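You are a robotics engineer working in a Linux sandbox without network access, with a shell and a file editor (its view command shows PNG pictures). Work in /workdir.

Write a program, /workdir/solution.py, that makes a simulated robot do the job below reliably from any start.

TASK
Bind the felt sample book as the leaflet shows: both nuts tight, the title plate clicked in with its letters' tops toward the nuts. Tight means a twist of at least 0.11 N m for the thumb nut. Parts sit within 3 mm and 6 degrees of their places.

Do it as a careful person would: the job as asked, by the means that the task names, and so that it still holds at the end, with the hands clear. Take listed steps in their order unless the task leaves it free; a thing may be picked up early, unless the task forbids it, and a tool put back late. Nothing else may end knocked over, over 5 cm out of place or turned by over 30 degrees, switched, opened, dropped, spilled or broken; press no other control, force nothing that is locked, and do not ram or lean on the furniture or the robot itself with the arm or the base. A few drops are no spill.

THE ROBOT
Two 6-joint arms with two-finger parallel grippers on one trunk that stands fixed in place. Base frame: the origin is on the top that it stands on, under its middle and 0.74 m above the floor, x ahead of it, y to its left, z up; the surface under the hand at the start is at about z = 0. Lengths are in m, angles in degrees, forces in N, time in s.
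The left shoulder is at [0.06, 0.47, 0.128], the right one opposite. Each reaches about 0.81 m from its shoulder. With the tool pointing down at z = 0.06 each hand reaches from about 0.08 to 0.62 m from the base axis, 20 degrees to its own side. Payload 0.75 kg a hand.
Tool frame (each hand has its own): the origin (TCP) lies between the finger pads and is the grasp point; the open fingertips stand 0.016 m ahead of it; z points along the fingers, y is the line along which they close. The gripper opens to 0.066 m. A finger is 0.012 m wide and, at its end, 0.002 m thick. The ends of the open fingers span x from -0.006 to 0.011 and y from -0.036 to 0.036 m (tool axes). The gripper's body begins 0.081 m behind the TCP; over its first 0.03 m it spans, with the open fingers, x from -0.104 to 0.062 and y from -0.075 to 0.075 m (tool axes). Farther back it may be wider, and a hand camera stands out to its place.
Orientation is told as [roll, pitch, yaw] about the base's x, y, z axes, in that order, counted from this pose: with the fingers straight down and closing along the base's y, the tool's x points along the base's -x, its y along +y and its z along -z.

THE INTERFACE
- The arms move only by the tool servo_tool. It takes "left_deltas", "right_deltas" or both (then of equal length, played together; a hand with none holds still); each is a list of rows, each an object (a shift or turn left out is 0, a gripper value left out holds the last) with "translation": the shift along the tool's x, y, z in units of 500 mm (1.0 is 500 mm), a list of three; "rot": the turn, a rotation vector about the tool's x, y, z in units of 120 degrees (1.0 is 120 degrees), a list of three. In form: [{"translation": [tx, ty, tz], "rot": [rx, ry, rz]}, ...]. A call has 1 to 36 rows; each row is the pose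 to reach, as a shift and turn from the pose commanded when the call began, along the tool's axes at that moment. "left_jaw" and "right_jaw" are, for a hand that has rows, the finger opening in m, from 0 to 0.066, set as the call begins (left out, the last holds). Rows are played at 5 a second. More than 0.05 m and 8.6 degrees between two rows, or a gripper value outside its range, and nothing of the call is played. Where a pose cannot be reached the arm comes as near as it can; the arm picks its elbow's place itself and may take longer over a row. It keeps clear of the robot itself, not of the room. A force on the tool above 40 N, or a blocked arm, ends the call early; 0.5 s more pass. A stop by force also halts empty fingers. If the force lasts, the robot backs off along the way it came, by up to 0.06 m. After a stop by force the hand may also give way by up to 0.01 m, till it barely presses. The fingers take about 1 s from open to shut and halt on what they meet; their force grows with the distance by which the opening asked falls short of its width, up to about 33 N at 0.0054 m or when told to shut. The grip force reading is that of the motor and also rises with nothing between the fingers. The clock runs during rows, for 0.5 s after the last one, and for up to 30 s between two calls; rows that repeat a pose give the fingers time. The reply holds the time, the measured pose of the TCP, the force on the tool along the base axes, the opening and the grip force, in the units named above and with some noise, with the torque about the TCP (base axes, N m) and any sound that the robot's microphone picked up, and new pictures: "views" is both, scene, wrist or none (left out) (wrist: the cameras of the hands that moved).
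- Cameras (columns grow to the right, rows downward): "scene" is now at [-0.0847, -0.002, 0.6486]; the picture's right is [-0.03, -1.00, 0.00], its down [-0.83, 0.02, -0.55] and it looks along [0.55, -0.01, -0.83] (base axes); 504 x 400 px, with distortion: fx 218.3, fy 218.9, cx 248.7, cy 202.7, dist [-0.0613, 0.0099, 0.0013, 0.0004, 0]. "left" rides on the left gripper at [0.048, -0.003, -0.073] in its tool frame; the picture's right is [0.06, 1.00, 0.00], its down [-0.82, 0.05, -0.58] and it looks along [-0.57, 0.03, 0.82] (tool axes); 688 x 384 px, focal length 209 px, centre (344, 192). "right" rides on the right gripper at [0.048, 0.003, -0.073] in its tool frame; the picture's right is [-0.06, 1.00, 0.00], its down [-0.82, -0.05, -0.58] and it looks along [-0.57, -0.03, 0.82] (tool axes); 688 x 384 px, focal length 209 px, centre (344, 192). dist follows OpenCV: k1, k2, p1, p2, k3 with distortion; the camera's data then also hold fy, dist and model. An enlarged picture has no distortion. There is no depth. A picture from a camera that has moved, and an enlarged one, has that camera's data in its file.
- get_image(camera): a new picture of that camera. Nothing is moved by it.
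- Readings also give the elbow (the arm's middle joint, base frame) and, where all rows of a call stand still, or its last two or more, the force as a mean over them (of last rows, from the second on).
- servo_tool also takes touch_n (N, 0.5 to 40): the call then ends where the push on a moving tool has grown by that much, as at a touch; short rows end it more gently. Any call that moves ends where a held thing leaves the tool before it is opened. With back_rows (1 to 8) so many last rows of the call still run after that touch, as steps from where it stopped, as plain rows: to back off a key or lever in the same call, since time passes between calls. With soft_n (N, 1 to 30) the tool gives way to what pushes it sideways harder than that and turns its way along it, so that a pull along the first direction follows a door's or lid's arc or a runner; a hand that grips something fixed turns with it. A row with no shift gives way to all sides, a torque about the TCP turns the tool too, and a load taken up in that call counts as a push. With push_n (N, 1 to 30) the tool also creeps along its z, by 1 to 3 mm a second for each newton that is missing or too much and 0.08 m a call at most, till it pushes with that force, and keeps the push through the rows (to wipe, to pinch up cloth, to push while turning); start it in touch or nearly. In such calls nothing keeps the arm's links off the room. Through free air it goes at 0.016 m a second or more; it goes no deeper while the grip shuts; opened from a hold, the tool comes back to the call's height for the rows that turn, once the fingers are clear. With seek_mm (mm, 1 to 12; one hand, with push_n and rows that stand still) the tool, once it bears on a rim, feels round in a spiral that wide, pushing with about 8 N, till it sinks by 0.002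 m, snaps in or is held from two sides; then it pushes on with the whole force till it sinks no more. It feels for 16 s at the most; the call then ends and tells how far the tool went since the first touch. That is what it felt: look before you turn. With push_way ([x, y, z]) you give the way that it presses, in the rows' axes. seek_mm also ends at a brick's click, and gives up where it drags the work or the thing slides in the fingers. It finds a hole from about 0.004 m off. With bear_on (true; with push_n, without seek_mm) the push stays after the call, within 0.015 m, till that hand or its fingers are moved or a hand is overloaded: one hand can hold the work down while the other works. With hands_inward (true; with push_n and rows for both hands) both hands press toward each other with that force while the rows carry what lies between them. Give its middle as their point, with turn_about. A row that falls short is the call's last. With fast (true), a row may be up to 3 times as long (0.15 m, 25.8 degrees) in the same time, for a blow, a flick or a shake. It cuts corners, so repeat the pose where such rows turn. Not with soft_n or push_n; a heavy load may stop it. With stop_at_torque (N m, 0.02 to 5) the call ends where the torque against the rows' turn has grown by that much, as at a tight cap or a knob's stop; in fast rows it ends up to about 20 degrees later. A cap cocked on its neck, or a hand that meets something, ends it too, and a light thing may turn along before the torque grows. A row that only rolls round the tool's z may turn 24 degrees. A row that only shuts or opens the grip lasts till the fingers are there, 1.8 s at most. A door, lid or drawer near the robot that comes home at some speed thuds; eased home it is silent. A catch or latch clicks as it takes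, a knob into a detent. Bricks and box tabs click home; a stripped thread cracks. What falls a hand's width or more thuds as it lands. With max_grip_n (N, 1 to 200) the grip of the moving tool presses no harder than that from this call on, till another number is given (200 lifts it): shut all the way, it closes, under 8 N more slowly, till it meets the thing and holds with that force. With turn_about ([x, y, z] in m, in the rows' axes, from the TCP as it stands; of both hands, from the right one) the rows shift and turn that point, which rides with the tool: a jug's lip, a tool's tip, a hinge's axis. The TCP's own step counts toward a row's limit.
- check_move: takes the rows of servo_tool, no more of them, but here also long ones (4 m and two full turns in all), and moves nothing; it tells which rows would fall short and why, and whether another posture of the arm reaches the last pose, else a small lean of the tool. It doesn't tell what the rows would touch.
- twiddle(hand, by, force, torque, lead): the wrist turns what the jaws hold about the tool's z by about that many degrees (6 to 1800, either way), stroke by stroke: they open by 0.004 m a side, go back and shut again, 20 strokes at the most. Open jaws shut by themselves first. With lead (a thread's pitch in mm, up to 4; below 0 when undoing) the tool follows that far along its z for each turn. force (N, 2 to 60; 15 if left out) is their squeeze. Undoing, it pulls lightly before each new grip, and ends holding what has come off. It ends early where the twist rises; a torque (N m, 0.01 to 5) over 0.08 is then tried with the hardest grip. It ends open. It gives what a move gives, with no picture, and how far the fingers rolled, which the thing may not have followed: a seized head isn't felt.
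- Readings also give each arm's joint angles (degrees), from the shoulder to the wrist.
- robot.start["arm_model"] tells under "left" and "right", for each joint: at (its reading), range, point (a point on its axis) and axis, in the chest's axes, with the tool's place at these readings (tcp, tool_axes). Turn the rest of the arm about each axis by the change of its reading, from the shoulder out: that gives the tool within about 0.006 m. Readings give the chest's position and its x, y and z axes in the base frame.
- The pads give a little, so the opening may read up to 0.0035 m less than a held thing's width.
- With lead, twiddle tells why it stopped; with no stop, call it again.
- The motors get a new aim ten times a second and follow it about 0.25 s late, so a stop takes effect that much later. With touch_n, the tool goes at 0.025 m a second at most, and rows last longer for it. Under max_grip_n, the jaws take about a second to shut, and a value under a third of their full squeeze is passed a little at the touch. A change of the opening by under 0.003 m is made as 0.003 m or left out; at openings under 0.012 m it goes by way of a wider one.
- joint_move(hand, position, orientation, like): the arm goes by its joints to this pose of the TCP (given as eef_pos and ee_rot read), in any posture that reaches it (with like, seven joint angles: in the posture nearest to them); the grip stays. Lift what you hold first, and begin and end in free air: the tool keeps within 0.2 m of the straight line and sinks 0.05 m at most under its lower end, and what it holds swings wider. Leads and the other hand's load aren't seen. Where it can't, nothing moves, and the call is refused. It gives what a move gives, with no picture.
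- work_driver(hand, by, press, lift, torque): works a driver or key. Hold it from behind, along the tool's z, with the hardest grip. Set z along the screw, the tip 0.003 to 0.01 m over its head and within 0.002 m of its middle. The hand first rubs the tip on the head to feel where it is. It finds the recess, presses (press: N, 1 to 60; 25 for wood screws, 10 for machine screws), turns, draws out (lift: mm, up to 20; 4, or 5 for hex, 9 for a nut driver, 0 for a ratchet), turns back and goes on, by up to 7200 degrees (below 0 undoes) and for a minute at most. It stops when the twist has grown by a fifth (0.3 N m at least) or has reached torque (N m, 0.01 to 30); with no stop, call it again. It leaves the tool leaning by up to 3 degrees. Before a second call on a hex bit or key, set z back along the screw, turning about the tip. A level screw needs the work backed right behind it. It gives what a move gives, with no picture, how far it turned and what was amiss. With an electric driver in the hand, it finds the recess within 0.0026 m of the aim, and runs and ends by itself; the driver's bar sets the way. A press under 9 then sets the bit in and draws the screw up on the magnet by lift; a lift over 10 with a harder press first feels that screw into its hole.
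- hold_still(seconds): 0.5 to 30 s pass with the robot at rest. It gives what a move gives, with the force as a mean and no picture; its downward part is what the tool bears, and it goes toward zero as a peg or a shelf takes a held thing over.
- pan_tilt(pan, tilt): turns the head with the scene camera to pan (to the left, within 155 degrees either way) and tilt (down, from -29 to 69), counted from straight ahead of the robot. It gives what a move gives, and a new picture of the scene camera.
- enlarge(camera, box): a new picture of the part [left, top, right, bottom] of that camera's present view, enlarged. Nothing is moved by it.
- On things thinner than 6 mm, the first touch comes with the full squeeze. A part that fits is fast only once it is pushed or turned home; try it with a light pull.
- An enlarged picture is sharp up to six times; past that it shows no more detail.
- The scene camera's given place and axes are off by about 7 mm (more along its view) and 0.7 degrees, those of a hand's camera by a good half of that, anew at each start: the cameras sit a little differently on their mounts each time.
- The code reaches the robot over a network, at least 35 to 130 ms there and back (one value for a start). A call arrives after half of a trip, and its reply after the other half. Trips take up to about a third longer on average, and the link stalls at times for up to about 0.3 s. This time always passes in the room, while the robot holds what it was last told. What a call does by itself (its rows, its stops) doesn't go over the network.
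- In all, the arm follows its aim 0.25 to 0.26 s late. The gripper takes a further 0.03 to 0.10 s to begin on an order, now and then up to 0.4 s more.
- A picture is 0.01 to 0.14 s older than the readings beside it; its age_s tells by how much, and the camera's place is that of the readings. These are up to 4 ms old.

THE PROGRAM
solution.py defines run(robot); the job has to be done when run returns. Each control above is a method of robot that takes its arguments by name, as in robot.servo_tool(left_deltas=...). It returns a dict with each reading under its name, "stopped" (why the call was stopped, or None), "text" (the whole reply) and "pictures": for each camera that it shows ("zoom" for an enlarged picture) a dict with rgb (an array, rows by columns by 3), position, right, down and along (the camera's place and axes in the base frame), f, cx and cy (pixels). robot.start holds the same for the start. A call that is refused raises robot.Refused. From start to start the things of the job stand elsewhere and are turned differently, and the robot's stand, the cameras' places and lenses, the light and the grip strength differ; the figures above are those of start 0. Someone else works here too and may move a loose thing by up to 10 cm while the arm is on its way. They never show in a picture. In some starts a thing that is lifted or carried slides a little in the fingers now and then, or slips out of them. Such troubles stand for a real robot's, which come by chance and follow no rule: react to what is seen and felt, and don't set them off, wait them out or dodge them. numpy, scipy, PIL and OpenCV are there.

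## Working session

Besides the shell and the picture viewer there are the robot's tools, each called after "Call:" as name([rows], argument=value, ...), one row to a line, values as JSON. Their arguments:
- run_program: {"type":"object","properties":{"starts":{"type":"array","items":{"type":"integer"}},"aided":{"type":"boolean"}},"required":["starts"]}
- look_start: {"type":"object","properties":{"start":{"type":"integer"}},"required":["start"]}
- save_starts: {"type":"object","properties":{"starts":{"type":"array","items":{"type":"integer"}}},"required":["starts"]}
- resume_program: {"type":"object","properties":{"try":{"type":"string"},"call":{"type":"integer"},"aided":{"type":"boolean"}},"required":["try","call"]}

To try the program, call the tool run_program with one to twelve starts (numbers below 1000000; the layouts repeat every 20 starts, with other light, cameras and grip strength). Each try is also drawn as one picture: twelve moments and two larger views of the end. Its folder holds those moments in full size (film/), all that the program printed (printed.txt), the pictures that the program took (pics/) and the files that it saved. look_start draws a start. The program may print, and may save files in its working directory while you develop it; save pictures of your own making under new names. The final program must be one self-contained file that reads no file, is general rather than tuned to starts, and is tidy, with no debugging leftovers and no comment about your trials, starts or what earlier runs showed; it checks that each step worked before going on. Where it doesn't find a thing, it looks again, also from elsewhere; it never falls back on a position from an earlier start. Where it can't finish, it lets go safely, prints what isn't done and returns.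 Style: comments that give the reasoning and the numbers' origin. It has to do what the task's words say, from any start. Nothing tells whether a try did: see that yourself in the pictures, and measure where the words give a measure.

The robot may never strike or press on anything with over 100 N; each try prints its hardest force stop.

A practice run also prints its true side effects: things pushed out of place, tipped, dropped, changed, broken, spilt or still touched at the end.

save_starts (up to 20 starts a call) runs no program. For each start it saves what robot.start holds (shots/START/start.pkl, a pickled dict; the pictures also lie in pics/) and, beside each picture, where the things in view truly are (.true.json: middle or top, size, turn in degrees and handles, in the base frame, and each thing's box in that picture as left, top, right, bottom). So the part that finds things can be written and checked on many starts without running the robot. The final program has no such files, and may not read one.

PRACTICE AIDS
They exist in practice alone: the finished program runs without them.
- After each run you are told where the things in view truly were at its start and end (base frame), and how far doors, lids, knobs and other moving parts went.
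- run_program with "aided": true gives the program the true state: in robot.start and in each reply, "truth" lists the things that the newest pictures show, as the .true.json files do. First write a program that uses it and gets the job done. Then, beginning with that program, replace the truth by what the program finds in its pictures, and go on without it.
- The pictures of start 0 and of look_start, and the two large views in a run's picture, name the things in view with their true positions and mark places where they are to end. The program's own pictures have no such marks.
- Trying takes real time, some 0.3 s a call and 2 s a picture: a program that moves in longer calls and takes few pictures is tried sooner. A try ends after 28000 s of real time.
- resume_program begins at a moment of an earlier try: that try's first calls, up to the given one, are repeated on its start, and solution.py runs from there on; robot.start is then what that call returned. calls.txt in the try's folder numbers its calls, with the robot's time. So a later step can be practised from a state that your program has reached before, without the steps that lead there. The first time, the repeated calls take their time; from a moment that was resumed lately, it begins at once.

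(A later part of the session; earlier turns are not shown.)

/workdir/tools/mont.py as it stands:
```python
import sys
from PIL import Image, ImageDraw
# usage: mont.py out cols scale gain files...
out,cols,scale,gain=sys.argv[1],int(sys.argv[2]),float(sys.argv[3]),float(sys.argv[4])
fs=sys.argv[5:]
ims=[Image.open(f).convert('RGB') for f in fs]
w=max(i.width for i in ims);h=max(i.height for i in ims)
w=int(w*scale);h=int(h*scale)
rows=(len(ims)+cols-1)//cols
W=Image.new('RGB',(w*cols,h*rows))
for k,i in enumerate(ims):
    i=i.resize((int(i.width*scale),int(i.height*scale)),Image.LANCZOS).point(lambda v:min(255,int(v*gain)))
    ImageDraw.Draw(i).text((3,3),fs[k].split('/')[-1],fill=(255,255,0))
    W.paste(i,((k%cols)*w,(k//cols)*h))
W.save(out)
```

Call:
run_program(starts=[210,211,212,213,214,215,216,217,218,219])

```text
start 210: the program ran to its end; ended at 1052 s after 779 calls; force stops 0; side effects: none; picture: runs/057_start210/film.png
truly, at the start (base frame, m): green sample leaf middle [0.275, 0.214, 0.022], turned -90.0 degrees; spacer strip middle [0.275, 0.375, 0.022], turned -90.0 degrees; blue sample leaf middle [0.455, -0.136, 0.022], turned -90.0 degrees; spacer strip middle [0.365, 0.375, 0.022], turned -90.0 degrees; red sample leaf middle [0.455, 0.214, 0.022], turned -90.0 degrees; spacer strip middle [0.455, 0.375, 0.022], turned -90.0 degrees; yellow sample leaf middle [0.275, -0.136, 0.022], turned -90.0 degrees; spacer strip middle [0.275, -0.295, 0.022], turned -90.0 degrees; pink sample leaf middle [0.365, 0.214, 0.022], turned -90.0 degrees; spacer strip middle [0.365, -0.295, 0.022], turned -90.0 degrees; front cover middle [0.365, -0.131, 0.023], turned -90.0 degrees; thumb nut middle [0.524, -0.004, 0.011],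 turned 2.0 degrees; thumb nut middle [0.397, 0.106, 0.019], turned 5.0 degrees; title plate middle [0.465, 0.04, 0.023], turned -90.0 degrees; back cover middle [0.305, 0.04, 0.033], turned -90.0 degrees; sample book kit board middle [0.365, 0.04, 0.01], turned -90.0 degrees
truly, at the end (base frame, m): green sample leaf middle [0.305, 0.039, 0.019], turned -90.0 degrees; spacer strip middle [0.323, 0.041, 0.02], turned -90.0 degrees; blue sample leaf middle [0.305, 0.04, 0.024], turned -90.0 degrees; spacer strip middle [0.324, 0.041, 0.025], turned -90.0 degrees; red sample leaf middle [0.305, 0.04, 0.029], turned -90.0 degrees; spacer strip middle [0.323, 0.041, 0.03], turned -90.0 degrees; yellow sample leaf middle [0.305, 0.04, 0.034], turned -90.0 degrees; spacer strip middle [0.322, 0.041, 0.035], turned -90.0 degrees; pink sample leaf middle [0.305, 0.039, 0.039], turned -90.0 degrees; spacer strip middle [0.323, 0.041, 0.04], turned -90.0 degrees; front cover middle [0.305, 0.045, 0.044], turned -91.0 degrees; thumb nut middle [0.323, 0.0, 0.051], turned 176.0 degrees; thumb nut middle [0.323, 0.08, 0.051], turned -66.0 degrees; title plate middle [0.296, 0.045, 0.048], turned -90.0 degrees; back cover middle [0.305, 0.04, 0.033], turned -90.0 degrees; sample book kit board middle [0.365, 0.04, 0.01], turned -90.0 degrees
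thumb nut: it lay tipped and has been turned
thumb nut: it lay tipped and has been turned
thumb nut: it lay tipped and has been turned
title plate: it is not where it was
The book is bound.

start 211: the program ran to its end; ended at 1065 s after 846 calls; force stops 0; side effects: none; picture: runs/057_start211/film.png
truly, at the start (base frame, m): green sample leaf middle [0.275, 0.214, 0.022], turned -90.0 degrees; spacer strip middle [0.275, 0.375, 0.022], turned -90.0 degrees; blue sample leaf middle [0.455, -0.136, 0.022], turned -90.0 degrees; spacer strip middle [0.365, 0.375, 0.022], turned -90.0 degrees; red sample leaf middle [0.455, 0.214, 0.022], turned -90.0 degrees; spacer strip middle [0.455, 0.375, 0.022], turned -90.0 degrees; yellow sample leaf middle [0.275, -0.136, 0.022], turned -90.0 degrees; spacer strip middle [0.275, -0.295, 0.022], turned -90.0 degrees; pink sample leaf middle [0.365, 0.214, 0.022], turned -90.0 degrees; spacer strip middle [0.365, -0.295, 0.022], turned -90.0 degrees; front cover middle [0.365, -0.131, 0.023], turned -90.0 degrees; thumb nut middle [0.386, -0.031, 0.019], turned 52.0 degrees; thumb nut middle [0.475, -0.044, 0.019], turned -7.0 degrees; title plate middle [0.465, 0.04, 0.023], turned -90.0 degrees; back cover middle [0.305, 0.04, 0.033], turned -90.0 degrees; sample book kit board middle [0.365, 0.04, 0.01], turned -90.0 degrees
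truly, at the end (base frame, m): green sample leaf middle [0.305, 0.038, 0.019], turned -90.0 degrees; spacer strip middle [0.323, 0.04, 0.02], turned -90.0 degrees; blue sample leaf middle [0.306, 0.04, 0.024], turned -90.0 degrees; spacer strip middle [0.323, 0.04, 0.025], turned -91.0 degrees; red sample leaf middle [0.306, 0.039, 0.029], turned -91.0 degrees; spacer strip middle [0.324, 0.04, 0.03], turned -90.0 degrees; yellow sample leaf middle [0.305, 0.039, 0.034], turned -91.0 degrees; spacer strip middle [0.323, 0.04, 0.035], turned -91.0 degrees; pink sample leaf middle [0.306, 0.039, 0.039], turned -91.0 degrees; spacer strip middle [0.323, 0.04, 0.04], turned -90.0 degrees; front cover middle [0.306, 0.045, 0.044], turned -91.0 degrees; thumb nut middle [0.323, 0.0, 0.051], turned 21.0 degrees; thumb nut middle [0.323, 0.08, 0.051], turned -34.0 degrees; title plate middle [0.297, 0.045, 0.048], turned -90.0 degrees; back cover middle [0.305, 0.04, 0.033], turned -91.0 degrees; sample book kit board middle [0.365, 0.04, 0.01], turned -90.0 degrees
pink leaf: stopped in row 14 (left hand): the held thing left the tool; the commanded pose is now the measured one
pink leaf: stopped in row 5 (left hand): the held thing left the tool; the commanded pose is now the measured one
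title plate: the fingers missed it
The book is bound.

start 212: the program ran to its end; ended at 993 s after 755 calls; force stops 0; side effects: none; picture: runs/057_start212/film.png
truly, at the start (base frame, m): green sample leaf middle [0.275, 0.164, 0.022], turned -90.0 degrees; spacer strip middle [0.275, 0.325, 0.022], turned -90.0 degrees; blue sample leaf middle [0.455, -0.186, 0.022], turned -90.0 degrees; spacer strip middle [0.365, 0.325, 0.022], turned -90.0 degrees; red sample leaf middle [0.455, 0.164, 0.022], turned -90.0 degrees; spacer strip middle [0.455, 0.325, 0.022], turned -90.0 degrees; yellow sample leaf middle [0.275, -0.186, 0.022], turned -90.0 degrees; spacer strip middle [0.275, -0.345, 0.022], turned -90.0 degrees; pink sample leaf middle [0.365, 0.164, 0.022], turned -90.0 degrees; spacer strip middle [0.365, -0.345, 0.022], turned -90.0 degrees; front cover middle [0.365, -0.181, 0.023], turned -90.0 degrees; thumb nut middle [0.477, -0.079, 0.019], turned 68.0 degrees; thumb nut middle [0.437, 0.047, 0.019], turned 71.0 degrees; title plate middle [0.465, -0.01, 0.023], turned -90.0 degrees; back cover middle [0.305, -0.01, 0.033], turned -90.0 degrees; sample book kit board middle [0.365, -0.01, 0.01], turned -90.0 degrees
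truly, at the end (base frame, m): green sample leaf middle [0.305, -0.013, 0.019], turned -90.0 degrees; blue sample leaf middle [0.305, -0.012, 0.024], turned -91.0 degrees; red sample leaf middle [0.305, -0.013, 0.029], turned -91.0 degrees; yellow sample leaf middle [0.305, -0.013, 0.034], turned -90.0 degrees; pink sample leaf middle [0.305, -0.013, 0.039], turned -90.0 degrees; front cover middle [0.306, -0.007, 0.044], turned -91.0 degrees; thumb nut middle [0.323, -0.051, 0.051], turned 135.0 degrees; thumb nut middle [0.323, 0.029, 0.051], turned 6.0 degrees; title plate middle [0.297, -0.007, 0.048], turned -91.0 degrees; back cover middle [0.305, -0.011, 0.033], turned -91.0 degrees; sample book kit board middle [0.365, -0.01, 0.01], turned -90.0 degrees
The book is bound.

start 213: the program ran to its end; ended at 884 s after 715 calls; force stops 0; side effects: none; picture: runs/057_start213/film.png
truly, at the start (base frame, m): green sample leaf middle [0.275, 0.164, 0.022], turned -90.0 degrees; spacer strip middle [0.275, 0.325, 0.022], turned -90.0 degrees; blue sample leaf middle [0.455, -0.186, 0.022], turned -90.0 degrees; spacer strip middle [0.365, 0.325, 0.022], turned -90.0 degrees; red sample leaf middle [0.455, 0.164, 0.022], turned -90.0 degrees; spacer strip middle [0.455, 0.325, 0.022], turned -90.0 degrees; yellow sample leaf middle [0.275, -0.186, 0.022], turned -90.0 degrees; spacer strip middle [0.275, -0.345, 0.022], turned -90.0 degrees; pink sample leaf middle [0.365, 0.164, 0.022], turned -90.0 degrees; spacer strip middle [0.365, -0.345, 0.022], turned -90.0 degrees; front cover middle [0.365, -0.181, 0.023], turned -90.0 degrees; thumb nut middle [0.478, 0.058, 0.019], turned -97.0 degrees; thumb nut middle [0.361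, -0.031, 0.019], turned -80.0 degrees; title plate middle [0.465, -0.01, 0.023], turned -90.0 degrees; back cover middle [0.305, -0.01, 0.033], turned -90.0 degrees; sample book kit board middle [0.365, -0.01, 0.01], turned -90.0 degrees
truly, at the end (base frame, m): green sample leaf middle [0.304, -0.011, 0.019], turned -90.0 degrees; blue sample leaf middle [0.304, -0.011, 0.024], turned -90.0 degrees; red sample leaf middle [0.304, -0.011, 0.029], turned -90.0 degrees; yellow sample leaf middle [0.304, -0.011, 0.034], turned -90.0 degrees; pink sample leaf middle [0.304, -0.012, 0.039], turned -90.0 degrees; front cover middle [0.304, -0.007, 0.044], turned -90.0 degrees; thumb nut middle [0.322, 0.029, 0.051], turned -143.0 degrees; thumb nut middle [0.322, -0.051, 0.051], turned -53.0 degrees; title plate middle [0.295, -0.007, 0.048], turned -91.0 degrees; back cover middle [0.304, -0.011, 0.033], turned -90.0 degrees; sample book kit board middle [0.365, -0.01, 0.01], turned -90.0 degrees
The book is bound.

start 214: the program ran to its end; ended at 1108 s after 883 calls; force stops 0; side effects: none; picture: runs/057_start214/film.png
truly, at the start (base frame, m): green sample leaf middle [0.275, 0.114, 0.022], turned -90.0 degrees; spacer strip middle [0.275, 0.275, 0.022], turned -90.0 degrees; blue sample leaf middle [0.455, -0.236, 0.022], turned -90.0 degrees; spacer strip middle [0.365, 0.275, 0.022], turned -90.0 degrees; red sample leaf middle [0.455, 0.114, 0.022], turned -90.0 degrees; spacer strip middle [0.455, 0.275, 0.022], turned -90.0 degrees; yellow sample leaf middle [0.275, -0.236, 0.022], turned -90.0 degrees; spacer strip middle [0.275, -0.395, 0.022], turned -90.0 degrees; pink sample leaf middle [0.365, 0.114, 0.022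], turned -90.0 degrees; spacer strip middle [0.365, -0.395, 0.022], turned -90.0 degrees; front cover middle [0.365, -0.231, 0.023], turned -90.0 degrees; thumb nut middle [0.406, -0.14, 0.019], turned -26.0 degrees; thumb nut middle [0.448, -0.005, 0.019], turned -163.0 degrees; title plate middle [0.465, -0.06, 0.023], turned -90.0 degrees; back cover middle [0.305, -0.06, 0.033], turned -90.0 degrees; sample book kit board middle [0.365, -0.06, 0.01], turned -90.0 degrees
truly, at the end (base frame, m): green sample leaf middle [0.304, -0.062, 0.019], turned -90.0 degrees; spacer strip middle [0.323, -0.061, 0.02], turned -90.0 degrees; blue sample leaf middle [0.304, -0.061, 0.024], turned -90.0 degrees; spacer strip middle [0.323, -0.06, 0.025], turned -90.0 degrees; red sample leaf middle [0.304, -0.062, 0.029], turned -90.0 degrees; spacer strip middle [0.323, -0.061, 0.03], turned -90.0 degrees; yellow sample leaf middle [0.305, -0.063, 0.034], turned -90.0 degrees; spacer strip middle [0.323, -0.061, 0.035], turned -90.0 degrees; pink sample leaf middle [0.305, -0.063, 0.039], turned -90.0 degrees; spacer strip middle [0.323, -0.062, 0.04], turned -90.0 degrees; front cover middle [0.305, -0.057, 0.044], turned -90.0 degrees; thumb nut middle [0.323, -0.101, 0.051], turned -46.0 degrees; thumb nut middle [0.323, -0.021, 0.051], turned 162.0 degrees; title plate middle [0.296, -0.057, 0.048], turned -91.0 degrees; back cover middle [0.305, -0.061, 0.033], turned -90.0 degrees; sample book kit board middle [0.365, -0.06, 0.01], turned -90.0 degrees
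front cover: it catches on the posts
thumb nut: it is not where it was
The book is bound.

start 215: the program ran to its end; ended at 923 s after 723 calls; force stops 0; side effects: none; picture: runs/057_start215/film.png
truly, at the start (base frame, m): green sample leaf middle [0.225, 0.214, 0.022], turned -90.0 degrees; spacer strip middle [0.225, 0.375, 0.022], turned -90.0 degrees; blue sample leaf middle [0.405, -0.136, 0.022], turned -90.0 degrees; spacer strip middle [0.315, 0.375, 0.022], turned -90.0 degrees; red sample leaf middle [0.405, 0.214, 0.022], turned -90.0 degrees; spacer strip middle [0.405, 0.375, 0.022], turned -90.0 degrees; yellow sample leaf middle [0.225, -0.136, 0.022], turned -90.0 degrees; spacer strip middle [0.225, -0.295, 0.022], turned -90.0 degrees; pink sample leaf middle [0.315, 0.214, 0.022], turned -90.0 degrees; spacer strip middle [0.315, -0.295, 0.022], turned -90.0 degrees; front cover middle [0.315, -0.131, 0.023], turned -90.0 degrees; thumb nut middle [0.361, 0.122, 0.019], turned -5.0 degrees; thumb nut middle [0.308, -0.005, 0.019], turned 48.0 degrees; title plate middle [0.415, 0.04, 0.023], turned -90.0 degrees; sample book kit board middle [0.315, 0.04, 0.01], turned -90.0 degrees; back cover middle [0.255, 0.04, 0.033], turned -90.0 degrees
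truly, at the end (base frame, m): green sample leaf middle [0.254, 0.04, 0.019], turned -90.0 degrees; spacer strip middle [0.272, 0.041, 0.02], turned -90.0 degrees; blue sample leaf middle [0.254, 0.04, 0.024], turned -90.0 degrees; spacer strip middle [0.272, 0.04, 0.025], turned -90.0 degrees; red sample leaf middle [0.254, 0.039, 0.029], turned -91.0 degrees; spacer strip middle [0.273, 0.04, 0.03], turned -91.0 degrees; yellow sample leaf middle [0.254, 0.038, 0.034], turned -90.0 degrees; spacer strip middle [0.272, 0.04, 0.035], turned -90.0 degrees; pink sample leaf middle [0.254, 0.038, 0.039], turned -90.0 degrees; spacer strip middle [0.273, 0.04, 0.04], turned -90.0 degrees; front cover middle [0.254, 0.044, 0.044], turned -90.0 degrees; thumb nut middle [0.273, 0.081, 0.051], turned -65.0 degrees; thumb nut middle [0.272, 0.001, 0.051], turned -34.0 degrees; title plate middle [0.245, 0.044, 0.048], turned -90.0 degrees; back cover middle [0.254, 0.041, 0.033], turned -90.0 degrees; sample book kit board middle [0.315, 0.04, 0.01], turned -90.0 degrees
title plate: it is not where it was
The book is bound.

start 216: the program ran to its end; ended at 925 s after 723 calls; force stops 0; side effects: none; picture: runs/057_start216/film.png
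truly, at the start (base frame, m): green sample leaf middle [0.275, 0.164, 0.022], turned -90.0 degrees; spacer strip middle [0.275, 0.325, 0.022], turned -90.0 degrees; blue sample leaf middle [0.455, -0.186, 0.022], turned -90.0 degrees; spacer strip middle [0.365, 0.325, 0.022], turned -90.0 degrees; red sample leaf middle [0.455, 0.164, 0.022], turned -90.0 degrees; spacer strip middle [0.455, 0.325, 0.022], turned -90.0 degrees; yellow sample leaf middle [0.275, -0.186, 0.022], turned -90.0 degrees; spacer strip middle [0.275, -0.345, 0.022], turned -90.0 degrees; pink sample leaf middle [0.365, 0.164, 0.022], turned -90.0 degrees; spacer strip middle [0.365, -0.345, 0.022], turned -90.0 degrees; front cover middle [0.365, -0.181, 0.023], turned -90.0 degrees; thumb nut middle [0.367, -0.071, 0.019], turned -84.0 degrees; thumb nut middle [0.428, 0.046, 0.019], turned 131.0 degrees; title plate middle [0.465, -0.01, 0.023], turned -90.0 degrees; back cover middle [0.305, -0.01, 0.033], turned -90.0 degrees; sample book kit board middle [0.365, -0.01, 0.01], turned -90.0 degrees
truly, at the end (base frame, m): green sample leaf middle [0.304, -0.011, 0.019], turned -90.0 degrees; blue sample leaf middle [0.304, -0.012, 0.024], turned -90.0 degrees; red sample leaf middle [0.304, -0.011, 0.029], turned -90.0 degrees; yellow sample leaf middle [0.304, -0.012, 0.034], turned -91.0 degrees; pink sample leaf middle [0.304, -0.011, 0.039], turned -91.0 degrees; spacer strip middle [0.322, -0.011, 0.04], turned -91.0 degrees; front cover middle [0.305, -0.006, 0.044], turned -90.0 degrees; thumb nut middle [0.322, -0.051, 0.051], turned -131.0 degrees; thumb nut middle [0.323, 0.029, 0.051], turned 72.0 degrees; title plate middle [0.296, -0.006, 0.048], turned -91.0 degrees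; back cover middle [0.305, -0.011, 0.033], turned -90.0 degrees; sample book kit board middle [0.365, -0.01, 0.01], turned -90.0 degrees
The book is bound.

start 217: the program ran to its end; ended at 1267 s after 805 calls; force stops 1, the hardest at 44 N; side effects: none; picture: runs/057_start217/film.png
truly, at the start (base frame, m): green sample leaf middle [0.275, 0.114, 0.022], turned -90.0 degrees; spacer strip middle [0.275, 0.275, 0.022], turned -90.0 degrees; blue sample leaf middle [0.455, -0.236, 0.022], turned -90.0 degrees; spacer strip middle [0.365, 0.275, 0.022], turned -90.0 degrees; red sample leaf middle [0.455, 0.114, 0.022], turned -90.0 degrees; spacer strip middle [0.455, 0.275, 0.022], turned -90.0 degrees; yellow sample leaf middle [0.275, -0.236, 0.022], turned -90.0 degrees; spacer strip middle [0.275, -0.395, 0.022], turned -90.0 degrees; pink sample leaf middle [0.365, 0.114, 0.022], turned -90.0 degrees; spacer strip middle [0.365, -0.395, 0.022], turned -90.0 degrees; front cover middle [0.365, -0.231, 0.023], turned -90.0 degrees; thumb nut middle [0.432, -0.141, 0.019], turned 155.0 degrees; thumb nut middle [0.422, -0.062, 0.019], turned 122.0 degrees; title plate middle [0.465, -0.06, 0.023], turned -90.0 degrees; back cover middle [0.305, -0.06, 0.033], turned -90.0 degrees; sample book kit board middle [0.365, -0.06, 0.01], turned -90.0 degrees
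truly, at the end (base frame, m): green sample leaf middle [0.346, -0.076, 0.019], turned -170.0 degrees; blue sample leaf middle [0.347, -0.077, 0.024], turned -169.0 degrees; spacer strip middle [0.351, -0.094, 0.025], turned -169.0 degrees; red sample leaf middle [0.347, -0.077, 0.029], turned -169.0 degrees; spacer strip middle [0.351, -0.094, 0.03], turned -169.0 degrees; yellow sample leaf middle [0.347, -0.077, 0.034], turned -169.0 degrees; spacer strip middle [0.351, -0.094, 0.035], turned -170.0 degrees; pink sample leaf middle [0.347, -0.077, 0.039], turned -170.0 degrees; spacer strip middle [0.351, -0.094, 0.04], turned -170.0 degrees; front cover middle [0.352, -0.077, 0.044], turned -170.0 degrees; thumb nut middle [0.311, -0.102, 0.051], turned 63.0 degrees; thumb nut middle [0.423, -0.061, 0.019], turned 123.0 degrees; title plate middle [0.465, -0.06, 0.023], turned -90.0 degrees; back cover middle [0.347, -0.077, 0.033], turned -169.0 degrees; sample book kit board middle [0.365, -0.06, 0.01], turned -90.0 degrees
thumb nut: stopped in row 3 (right hand): the force on the tool passed its limit at 44 N (the readings are from after the stop); the commanded pose is now the measured one
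thumb nut: the thumb nut is nowhere to be seen
thumb nut: the thumb nut is nowhere to be seen
Stopped: the thumb nut could not be put in place. Not done: thumb nut, title plate

start 218: the program ran to its end; ended at 968 s after 762 calls; force stops 0; side effects: none; picture: runs/057_start218/film.png
truly, at the start (base frame, m): green sample leaf middle [0.275, 0.214, 0.022], turned -90.0 degrees; spacer strip middle [0.275, 0.375, 0.022], turned -90.0 degrees; blue sample leaf middle [0.455, -0.136, 0.022], turned -90.0 degrees; spacer strip middle [0.365, 0.375, 0.022], turned -90.0 degrees; red sample leaf middle [0.455, 0.214, 0.022], turned -90.0 degrees; spacer strip middle [0.455, 0.375, 0.022], turned -90.0 degrees; yellow sample leaf middle [0.275, -0.136, 0.022], turned -90.0 degrees; spacer strip middle [0.275, -0.295, 0.022], turned -90.0 degrees; pink sample leaf middle [0.365, 0.214, 0.022], turned -90.0 degrees; spacer strip middle [0.365, -0.295, 0.022], turned -90.0 degrees; front cover middle [0.365, -0.131, 0.023], turned -90.0 degrees; thumb nut middle [0.383, 0.104, 0.019], turned 139.0 degrees; thumb nut middle [0.421, 0.053, 0.019], turned 126.0 degrees; title plate middle [0.465, 0.04, 0.023], turned -90.0 degrees; back cover middle [0.305, 0.04, 0.033], turned -90.0 degrees; sample book kit board middle [0.365, 0.04, 0.01], turned -90.0 degrees
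truly, at the end (base frame, m): green sample leaf middle [0.304, 0.04, 0.019], turned -90.0 degrees; spacer strip middle [0.322, 0.04, 0.02], turned -89.0 degrees; blue sample leaf middle [0.304, 0.039, 0.024], turned -90.0 degrees; spacer strip middle [0.322, 0.04, 0.025], turned -91.0 degrees; red sample leaf middle [0.304, 0.039, 0.029], turned -91.0 degrees; spacer strip middle [0.322, 0.04, 0.03], turned -90.0 degrees; yellow sample leaf middle [0.305, 0.039, 0.034], turned -90.0 degrees; spacer strip middle [0.322, 0.04, 0.035], turned -90.0 degrees; pink sample leaf middle [0.304, 0.038, 0.039], turned -90.0 degrees; spacer strip middle [0.322, 0.04, 0.04], turned -90.0 degrees; front cover middle [0.304, 0.044, 0.044], turned -90.0 degrees; thumb nut middle [0.322, 0.0, 0.051], turned 82.0 degrees; thumb nut middle [0.322, 0.08, 0.051], turned 67.0 degrees; title plate middle [0.295, 0.044, 0.048], turned -90.0 degrees; back cover middle [0.304, 0.04, 0.033], turned -90.0 degrees; sample book kit board middle [0.365, 0.04, 0.01], turned -90.0 degrees
The book is bound.

start 219: the program ran to its end; ended at 941 s after 765 calls; force stops 0; side effects: none; picture: runs/057_start219/film.png
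truly, at the start (base frame, m): green sample leaf middle [0.275, 0.164, 0.022], turned -90.0 degrees; spacer strip middle [0.275, 0.325, 0.022], turned -90.0 degrees; blue sample leaf middle [0.455, -0.186, 0.022], turned -90.0 degrees; spacer strip middle [0.365, 0.325, 0.022], turned -90.0 degrees; red sample leaf middle [0.455, 0.164, 0.022], turned -90.0 degrees; spacer strip middle [0.455, 0.325, 0.022], turned -90.0 degrees; yellow sample leaf middle [0.275, -0.186, 0.022], turned -90.0 degrees; spacer strip middle [0.275, -0.345, 0.022], turned -90.0 degrees; pink sample leaf middle [0.365, 0.164, 0.022], turned -90.0 degrees; spacer strip middle [0.365, -0.345, 0.022], turned -90.0 degrees; front cover middle [0.365, -0.181, 0.023], turned -90.0 degrees; thumb nut middle [0.369, -0.013, 0.019], turned -135.0 degrees; thumb nut middle [0.493, 0.044, 0.019], turned -7.0 degrees; title plate middle [0.465, -0.01, 0.023], turned -90.0 degrees; back cover middle [0.305, -0.01, 0.033], turned -90.0 degrees; sample book kit board middle [0.365, -0.01, 0.01], turned -90.0 degrees
truly, at the end (base frame, m): green sample leaf middle [0.304, -0.012, 0.019], turned -90.0 degrees; blue sample leaf middle [0.304, -0.011, 0.024], turned -90.0 degrees; red sample leaf middle [0.304, -0.011, 0.029], turned -90.0 degrees; yellow sample leaf middle [0.304, -0.013, 0.034], turned -90.0 degrees; pink sample leaf middle [0.304, -0.012, 0.039], turned -90.0 degrees; front cover middle [0.304, -0.007, 0.044], turned -90.0 degrees; thumb nut middle [0.323, -0.051, 0.051], turned 165.0 degrees; thumb nut middle [0.323, 0.029, 0.051], turned -68.0 degrees; title plate middle [0.295, -0.007, 0.048], turned -91.0 degrees; back cover middle [0.305, -0.011, 0.033], turned -90.0 degrees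; sample book kit board middle [0.365, -0.01, 0.01], turned -90.0 degrees
The book is bound.
```

```bash
cd /workdir; cp solution.py /tmp/final_v10.py; cp -r src /tmp/src_v11; ls runs/057_start217 runs/057_start217/film; ls runs/057_start217/pics | wc -l; grep -n -i "stop\|limit" runs/057_start217/calls.txt | head; head -c 600 runs/057_start217/calls.txt
```

```text
runs/057_start217:
calls.txt
film
film.png
pics
printed.txt
solution.py

runs/057_start217/film:
00_0s.png
01_50s.png
02_87s.png
03_141s.png
04_199s.png
05_311s.png
06_428s.png
07_617s.png
08_721s.png
09_911s.png
10_1071s.png
11_1267s.png
362
1 3.8 s servo_tool
2 4.7 s joint_move
3 8.6 s servo_tool
4 9.3 s joint_move
5 12.3 s servo_tool
6 12.4 s enlarge
7 15.5 s servo_tool
8 15.6 s get_image
9 17.9 s servo_tool
10 18.0 s get_image
11 21.2 s servo_tool
12 23.2 s servo_tool
13 23.3 s enlarge
14 26.2 s servo_tool
15 26.3 s get_image
16 28.6 s servo_tool
17 28.7 s get_image
18 31.6 s servo_tool
19 35.5 s servo_tool
20 35.5 s get_image
21 37.9 s servo_tool
22 37.9 s enlarge
23 42.3 s servo_tool
24 42.4 s get_image
25 44.4 s servo_tool
26 44.4 s enlarge
27 50.4 s servo_tool
28 53.8 s servo_tool
29 53.9 s get_image
30 55.7 s servo_tool
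31
```

View /workdir/runs/057_start217/film.png

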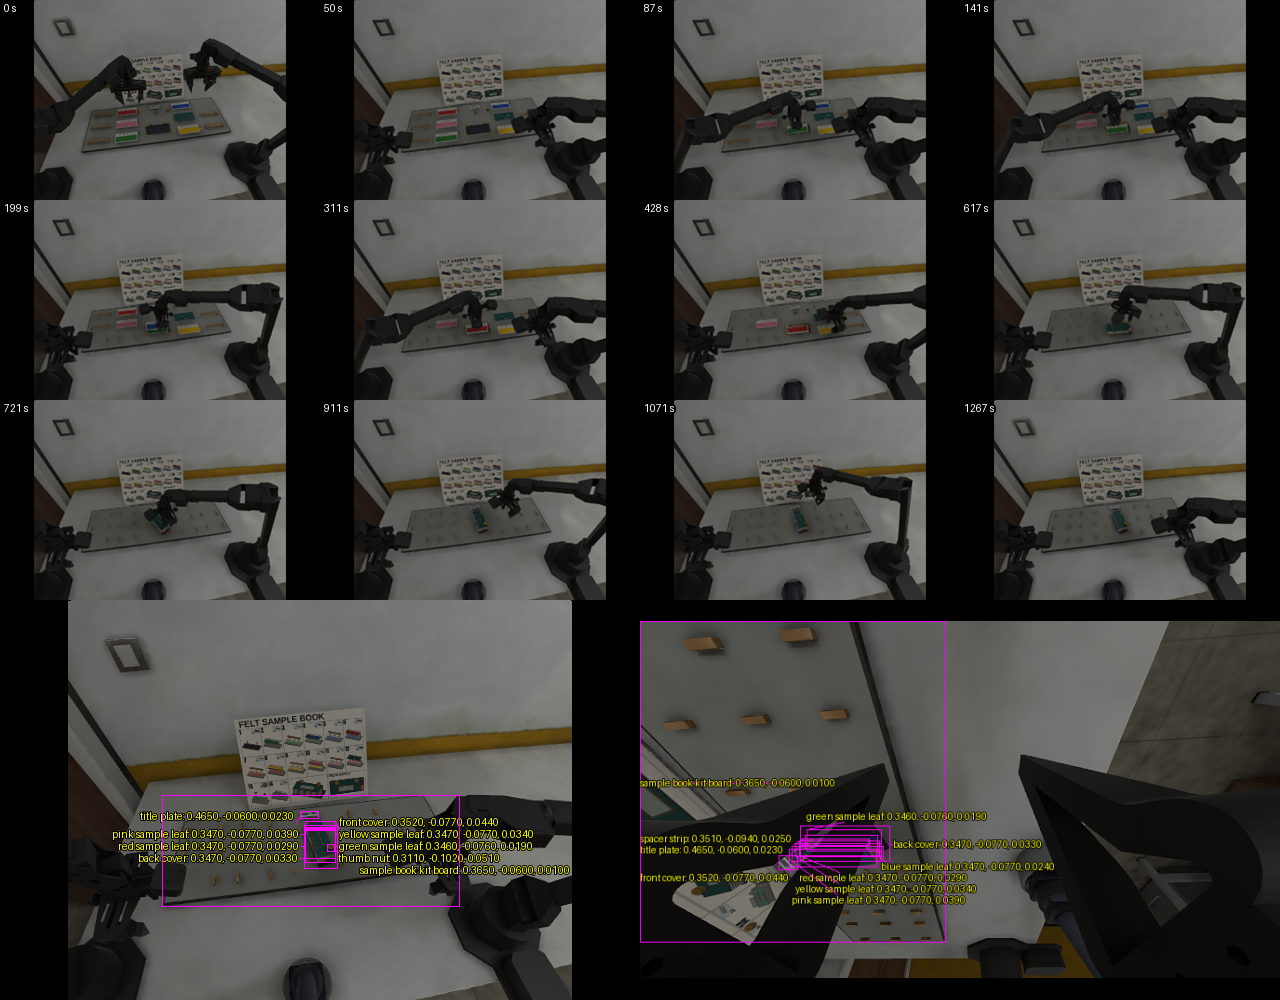

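```bash
cd /workdir && awk '$2>600 && $2<790' runs/057_start217/calls.txt | awk '{printf "%s:%s:%s  ", $1,$2,substr($4,1,3)}'; echo; ls runs/057_start217/pics | grep png | tr '\n' ' '; cat runs/057_start217/printed.txt; cat runs/057_start217/pics/$(ls runs/057_start217/pics | grep json | tail -1)
```

```text
454:600.1:enl  455:601.9:ser  456:603.0:ser  457:604.2:ser  458:605.4:ser  459:606.6:ser  460:606.7:enl  461:608.8:ser  462:610.2:ser  463:610.2:enl  464:615.9:ser  465:616.0:get  466:617.2:ser  467:618.2:ser  468:618.3:get  469:619.5:ser  470:620.5:ser  471:620.6:get  472:621.8:ser  473:622.8:ser  474:622.9:get  475:626.1:ser  476:626.2:get  477:628.0:ser  478:629.3:ser  479:630.1:ser  480:631.0:ser  481:632.0:ser  482:633.0:ser  483:634.0:ser  484:635.0:ser  485:636.0:ser  486:636.9:ser  487:637.9:ser  488:638.7:ser  489:639.7:ser  490:642.7:ser  491:642.7:get  492:644.4:ser  493:645.1:ser  494:646.1:ser  495:647.1:ser  496:648.1:ser  497:649.1:ser  498:650.0:ser  499:651.0:ser  500:651.8:ser  501:652.8:ser  502:655.3:ser  503:655.4:get  504:657.0:ser  505:657.8:ser  506:658.8:ser  507:659.8:ser  508:660.9:ser  509:661.9:ser  510:662.8:ser  511:663.8:ser  512:664.6:ser  513:665.6:ser  514:668.1:ser  515:668.2:get  516:669.4:ser  517:670.2:ser  518:671.2:ser  519:672.2:ser  520:673.1:ser  521:674.1:ser  522:675.1:ser  523:676.1:ser  524:677.1:ser  525:678.0:ser  526:678.8:ser  527:679.8:ser  528:682.9:ser  529:683.0:get  530:684.6:ser  531:685.5:ser  532:686.4:ser  533:687.4:ser  534:688.4:ser  535:689.4:ser  536:690.4:ser  537:691.4:ser  538:692.3:ser  539:693.3:ser  540:694.1:ser  541:695.1:ser  542:698.1:ser  543:698.1:get  544:699.7:ser  545:700.5:ser  546:701.6:ser  547:702.6:ser  548:703.8:ser  549:704.7:ser  550:705.5:ser  551:706.3:ser  552:707.1:ser  553:708.0:ser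  554:709.1:ser  555:710.2:ser  556:711.2:ser  557:712.0:ser  558:713.0:ser  559:716.2:ser  560:716.3:get  561:717.8:ser  562:718.6:ser  563:719.6:ser  564:720.6:ser  565:721.4:ser  566:722.1:ser  567:722.9:ser  568:724.0:ser  569:725.2:ser  570:726.3:ser  571:727.4:ser  572:728.2:ser  573:729.0:ser  574:729.9:ser  575:730.7:ser  576:731.8:ser  577:732.6:ser  578:733.6:ser  579:736.8:ser  580:736.9:get  581:738.4:ser  582:739.2:ser  583:740.3:ser  584:741.4:ser  585:742.4:ser  586:743.4:ser  587:744.5:ser  588:745.5:ser  589:746.5:ser  590:747.5:ser  591:748.3:ser  592:749.3:ser  593:752.2:ser  594:752.3:get  595:754.0:ser  596:754.8:ser  597:755.7:ser  598:756.7:ser  599:757.7:ser  600:758.7:ser  601:759.9:ser  602:760.7:ser  603:761.7:ser  604:763.9:ser  605:763.9:get  606:765.0:ser  607:766.8:ser  608:768.6:ser  609:768.7:get  610:770.3:ser  611:771.1:ser  612:771.9:ser  613:772.9:ser  614:773.7:ser  615:773.8:get  616:774.9:ser  617:775.7:ser  618:776.5:ser  619:777.2:ser  620:778.2:ser  621:780.0:ser  622:780.1:get  623:785.6:ser  624:785.7:get  625:787.5:ser  626:788.6:ser  627:789.9:ser  
000_left.png 000_right.png 000_scene.png 007_zoom.png 010_left.png 012_left.png 016_zoom.png 018_right.png 021_right.png 025_right.png 028_zoom.png 030_right.png 033_zoom.png 037_left.png 045_zoom.png 047_zoom.png 060_zoom.png 069_zoom.png 073_left.png 079_zoom.png 081_zoom.png 084_zoom.png 093_zoom.png 100_zoom.png 107_zoom.png 119_zoom.png 126_zoom.png 137_zoom.png 147_zoom.png 150_right.png 161_zoom.png 163_zoom.png 180_zoom.png 189_zoom.png 193_left.png 200_zoom.png 202_zoom.png 207_zoom.png 215_zoom.png 216_zoom.png 218_left.png 224_zoom.png 226_zoom.png 233_zoom.png 241_zoom.png 247_zoom.png 254_zoom.png 260_zoom.png 269_zoom.png 271_left.png 286_zoom.png 288_zoom.png 307_zoom.png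 310_zoom.png 322_zoom.png 325_zoom.png 337_zoom.png 345_zoom.png 354_zoom.png 363_zoom.png 366_right.png 372_zoom.png 374_zoom.png 388_zoom.png 396_zoom.png 398_right.png 403_zoom.png 406_zoom.png 412_zoom.png 419_zoom.png 420_zoom.png 423_left.png 430_zoom.png 432_zoom.png 441_zoom.png 448_zoom.png 451_right.png 456_zoom.png 458_zoom.png 466_zoom.png 471_zoom.png 473_right.png 480_zoom.png 482_zoom.png 487_zoom.png 493_zoom.png 495_right.png 500_zoom.png 502_zoom.png 508_zoom.png 511_zoom.png 513_right.png 517_right.png 520_right.png 523_right.png 525_right.png 540_right.png 553_right.png 565_right.png 579_right.png 594_right.png 611_right.png 632_right.png 646_right.png 658_right.png 662_right.png 668_right.png 675_right.png 677_right.png 686_right.png 688_zoom.png 691_zoom.png 693_zoom.png 695_zoom.png 697_right.png 699_right.png 701_zoom.png 703_zoom.png 706_zoom.png 708_zoom.png 710_zoom.png 712_zoom.png 715_zoom.png 717_zoom.png 719_right.png 721_zoom.png 723_zoom.png 725_zoom.png 727_zoom.png 730_right.png 733_left.png 735_left.png 738_right.png 740_right.png 743_left.png 746_right.png 748_right.png 751_left.png 753_left.png 756_right.png 760_left.png 763_right.png 765_right.png 768_left.png 770_left.png 773_right.png 776_left.png 782_right.png 784_zoom.png 786_zoom.png 789_zoom.png 791_zoom.png 793_right.png 795_right.png 797_zoom.png 799_zoom.png 801_zoom.png 804_zoom.png 806_right.png 808_zoom.png 810_zoom.png 812_zoom.png 814_zoom.png 816_right.png 819_left.png 821_left.png 824_right.png 827_right.png 830_left.png 833_right.png 835_right.png 838_left.png 840_left.png 843_right.png 846_left.png 849_right.png 851_right.png 854_left.png 856_left.png 859_right.png 863_left.png thumb nut: stopped in row 3 (right hand): the force on the tool passed its limit at 44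 N (the readings are from after the stop); the commanded pose is now the measured one
thumb nut: the thumb nut is nowhere to be seen
thumb nut: the thumb nut is nowhere to be seen
Stopped: the thumb nut could not be put in place. Not done: thumb nut, title plate
{"position": [0.2199, 0.2735, 0.2269], "right": [0.7505, 0.6608, 0.0028], "down": [0.5252, -0.599, 0.6045], "along": [0.4011, -0.4523, -0.7966], "f": 208.6, "cx": 344.0, "cy": 192.0, "age_s": 0.042}
```

```bash
cd /workdir/runs/057_start217/pics && python ../../../tools/mont.py /tmp/m.png 3 0.75 1.6 511_zoom.png 525_right.png 540_right.png 553_right.png 565_right.png 579_right.png 594_right.png 611_right.png 632_right.png 646_right.png 658_right.png 662_right.png 668_right.png 675_right.png 677_right.png
```

```text
(no output)
```

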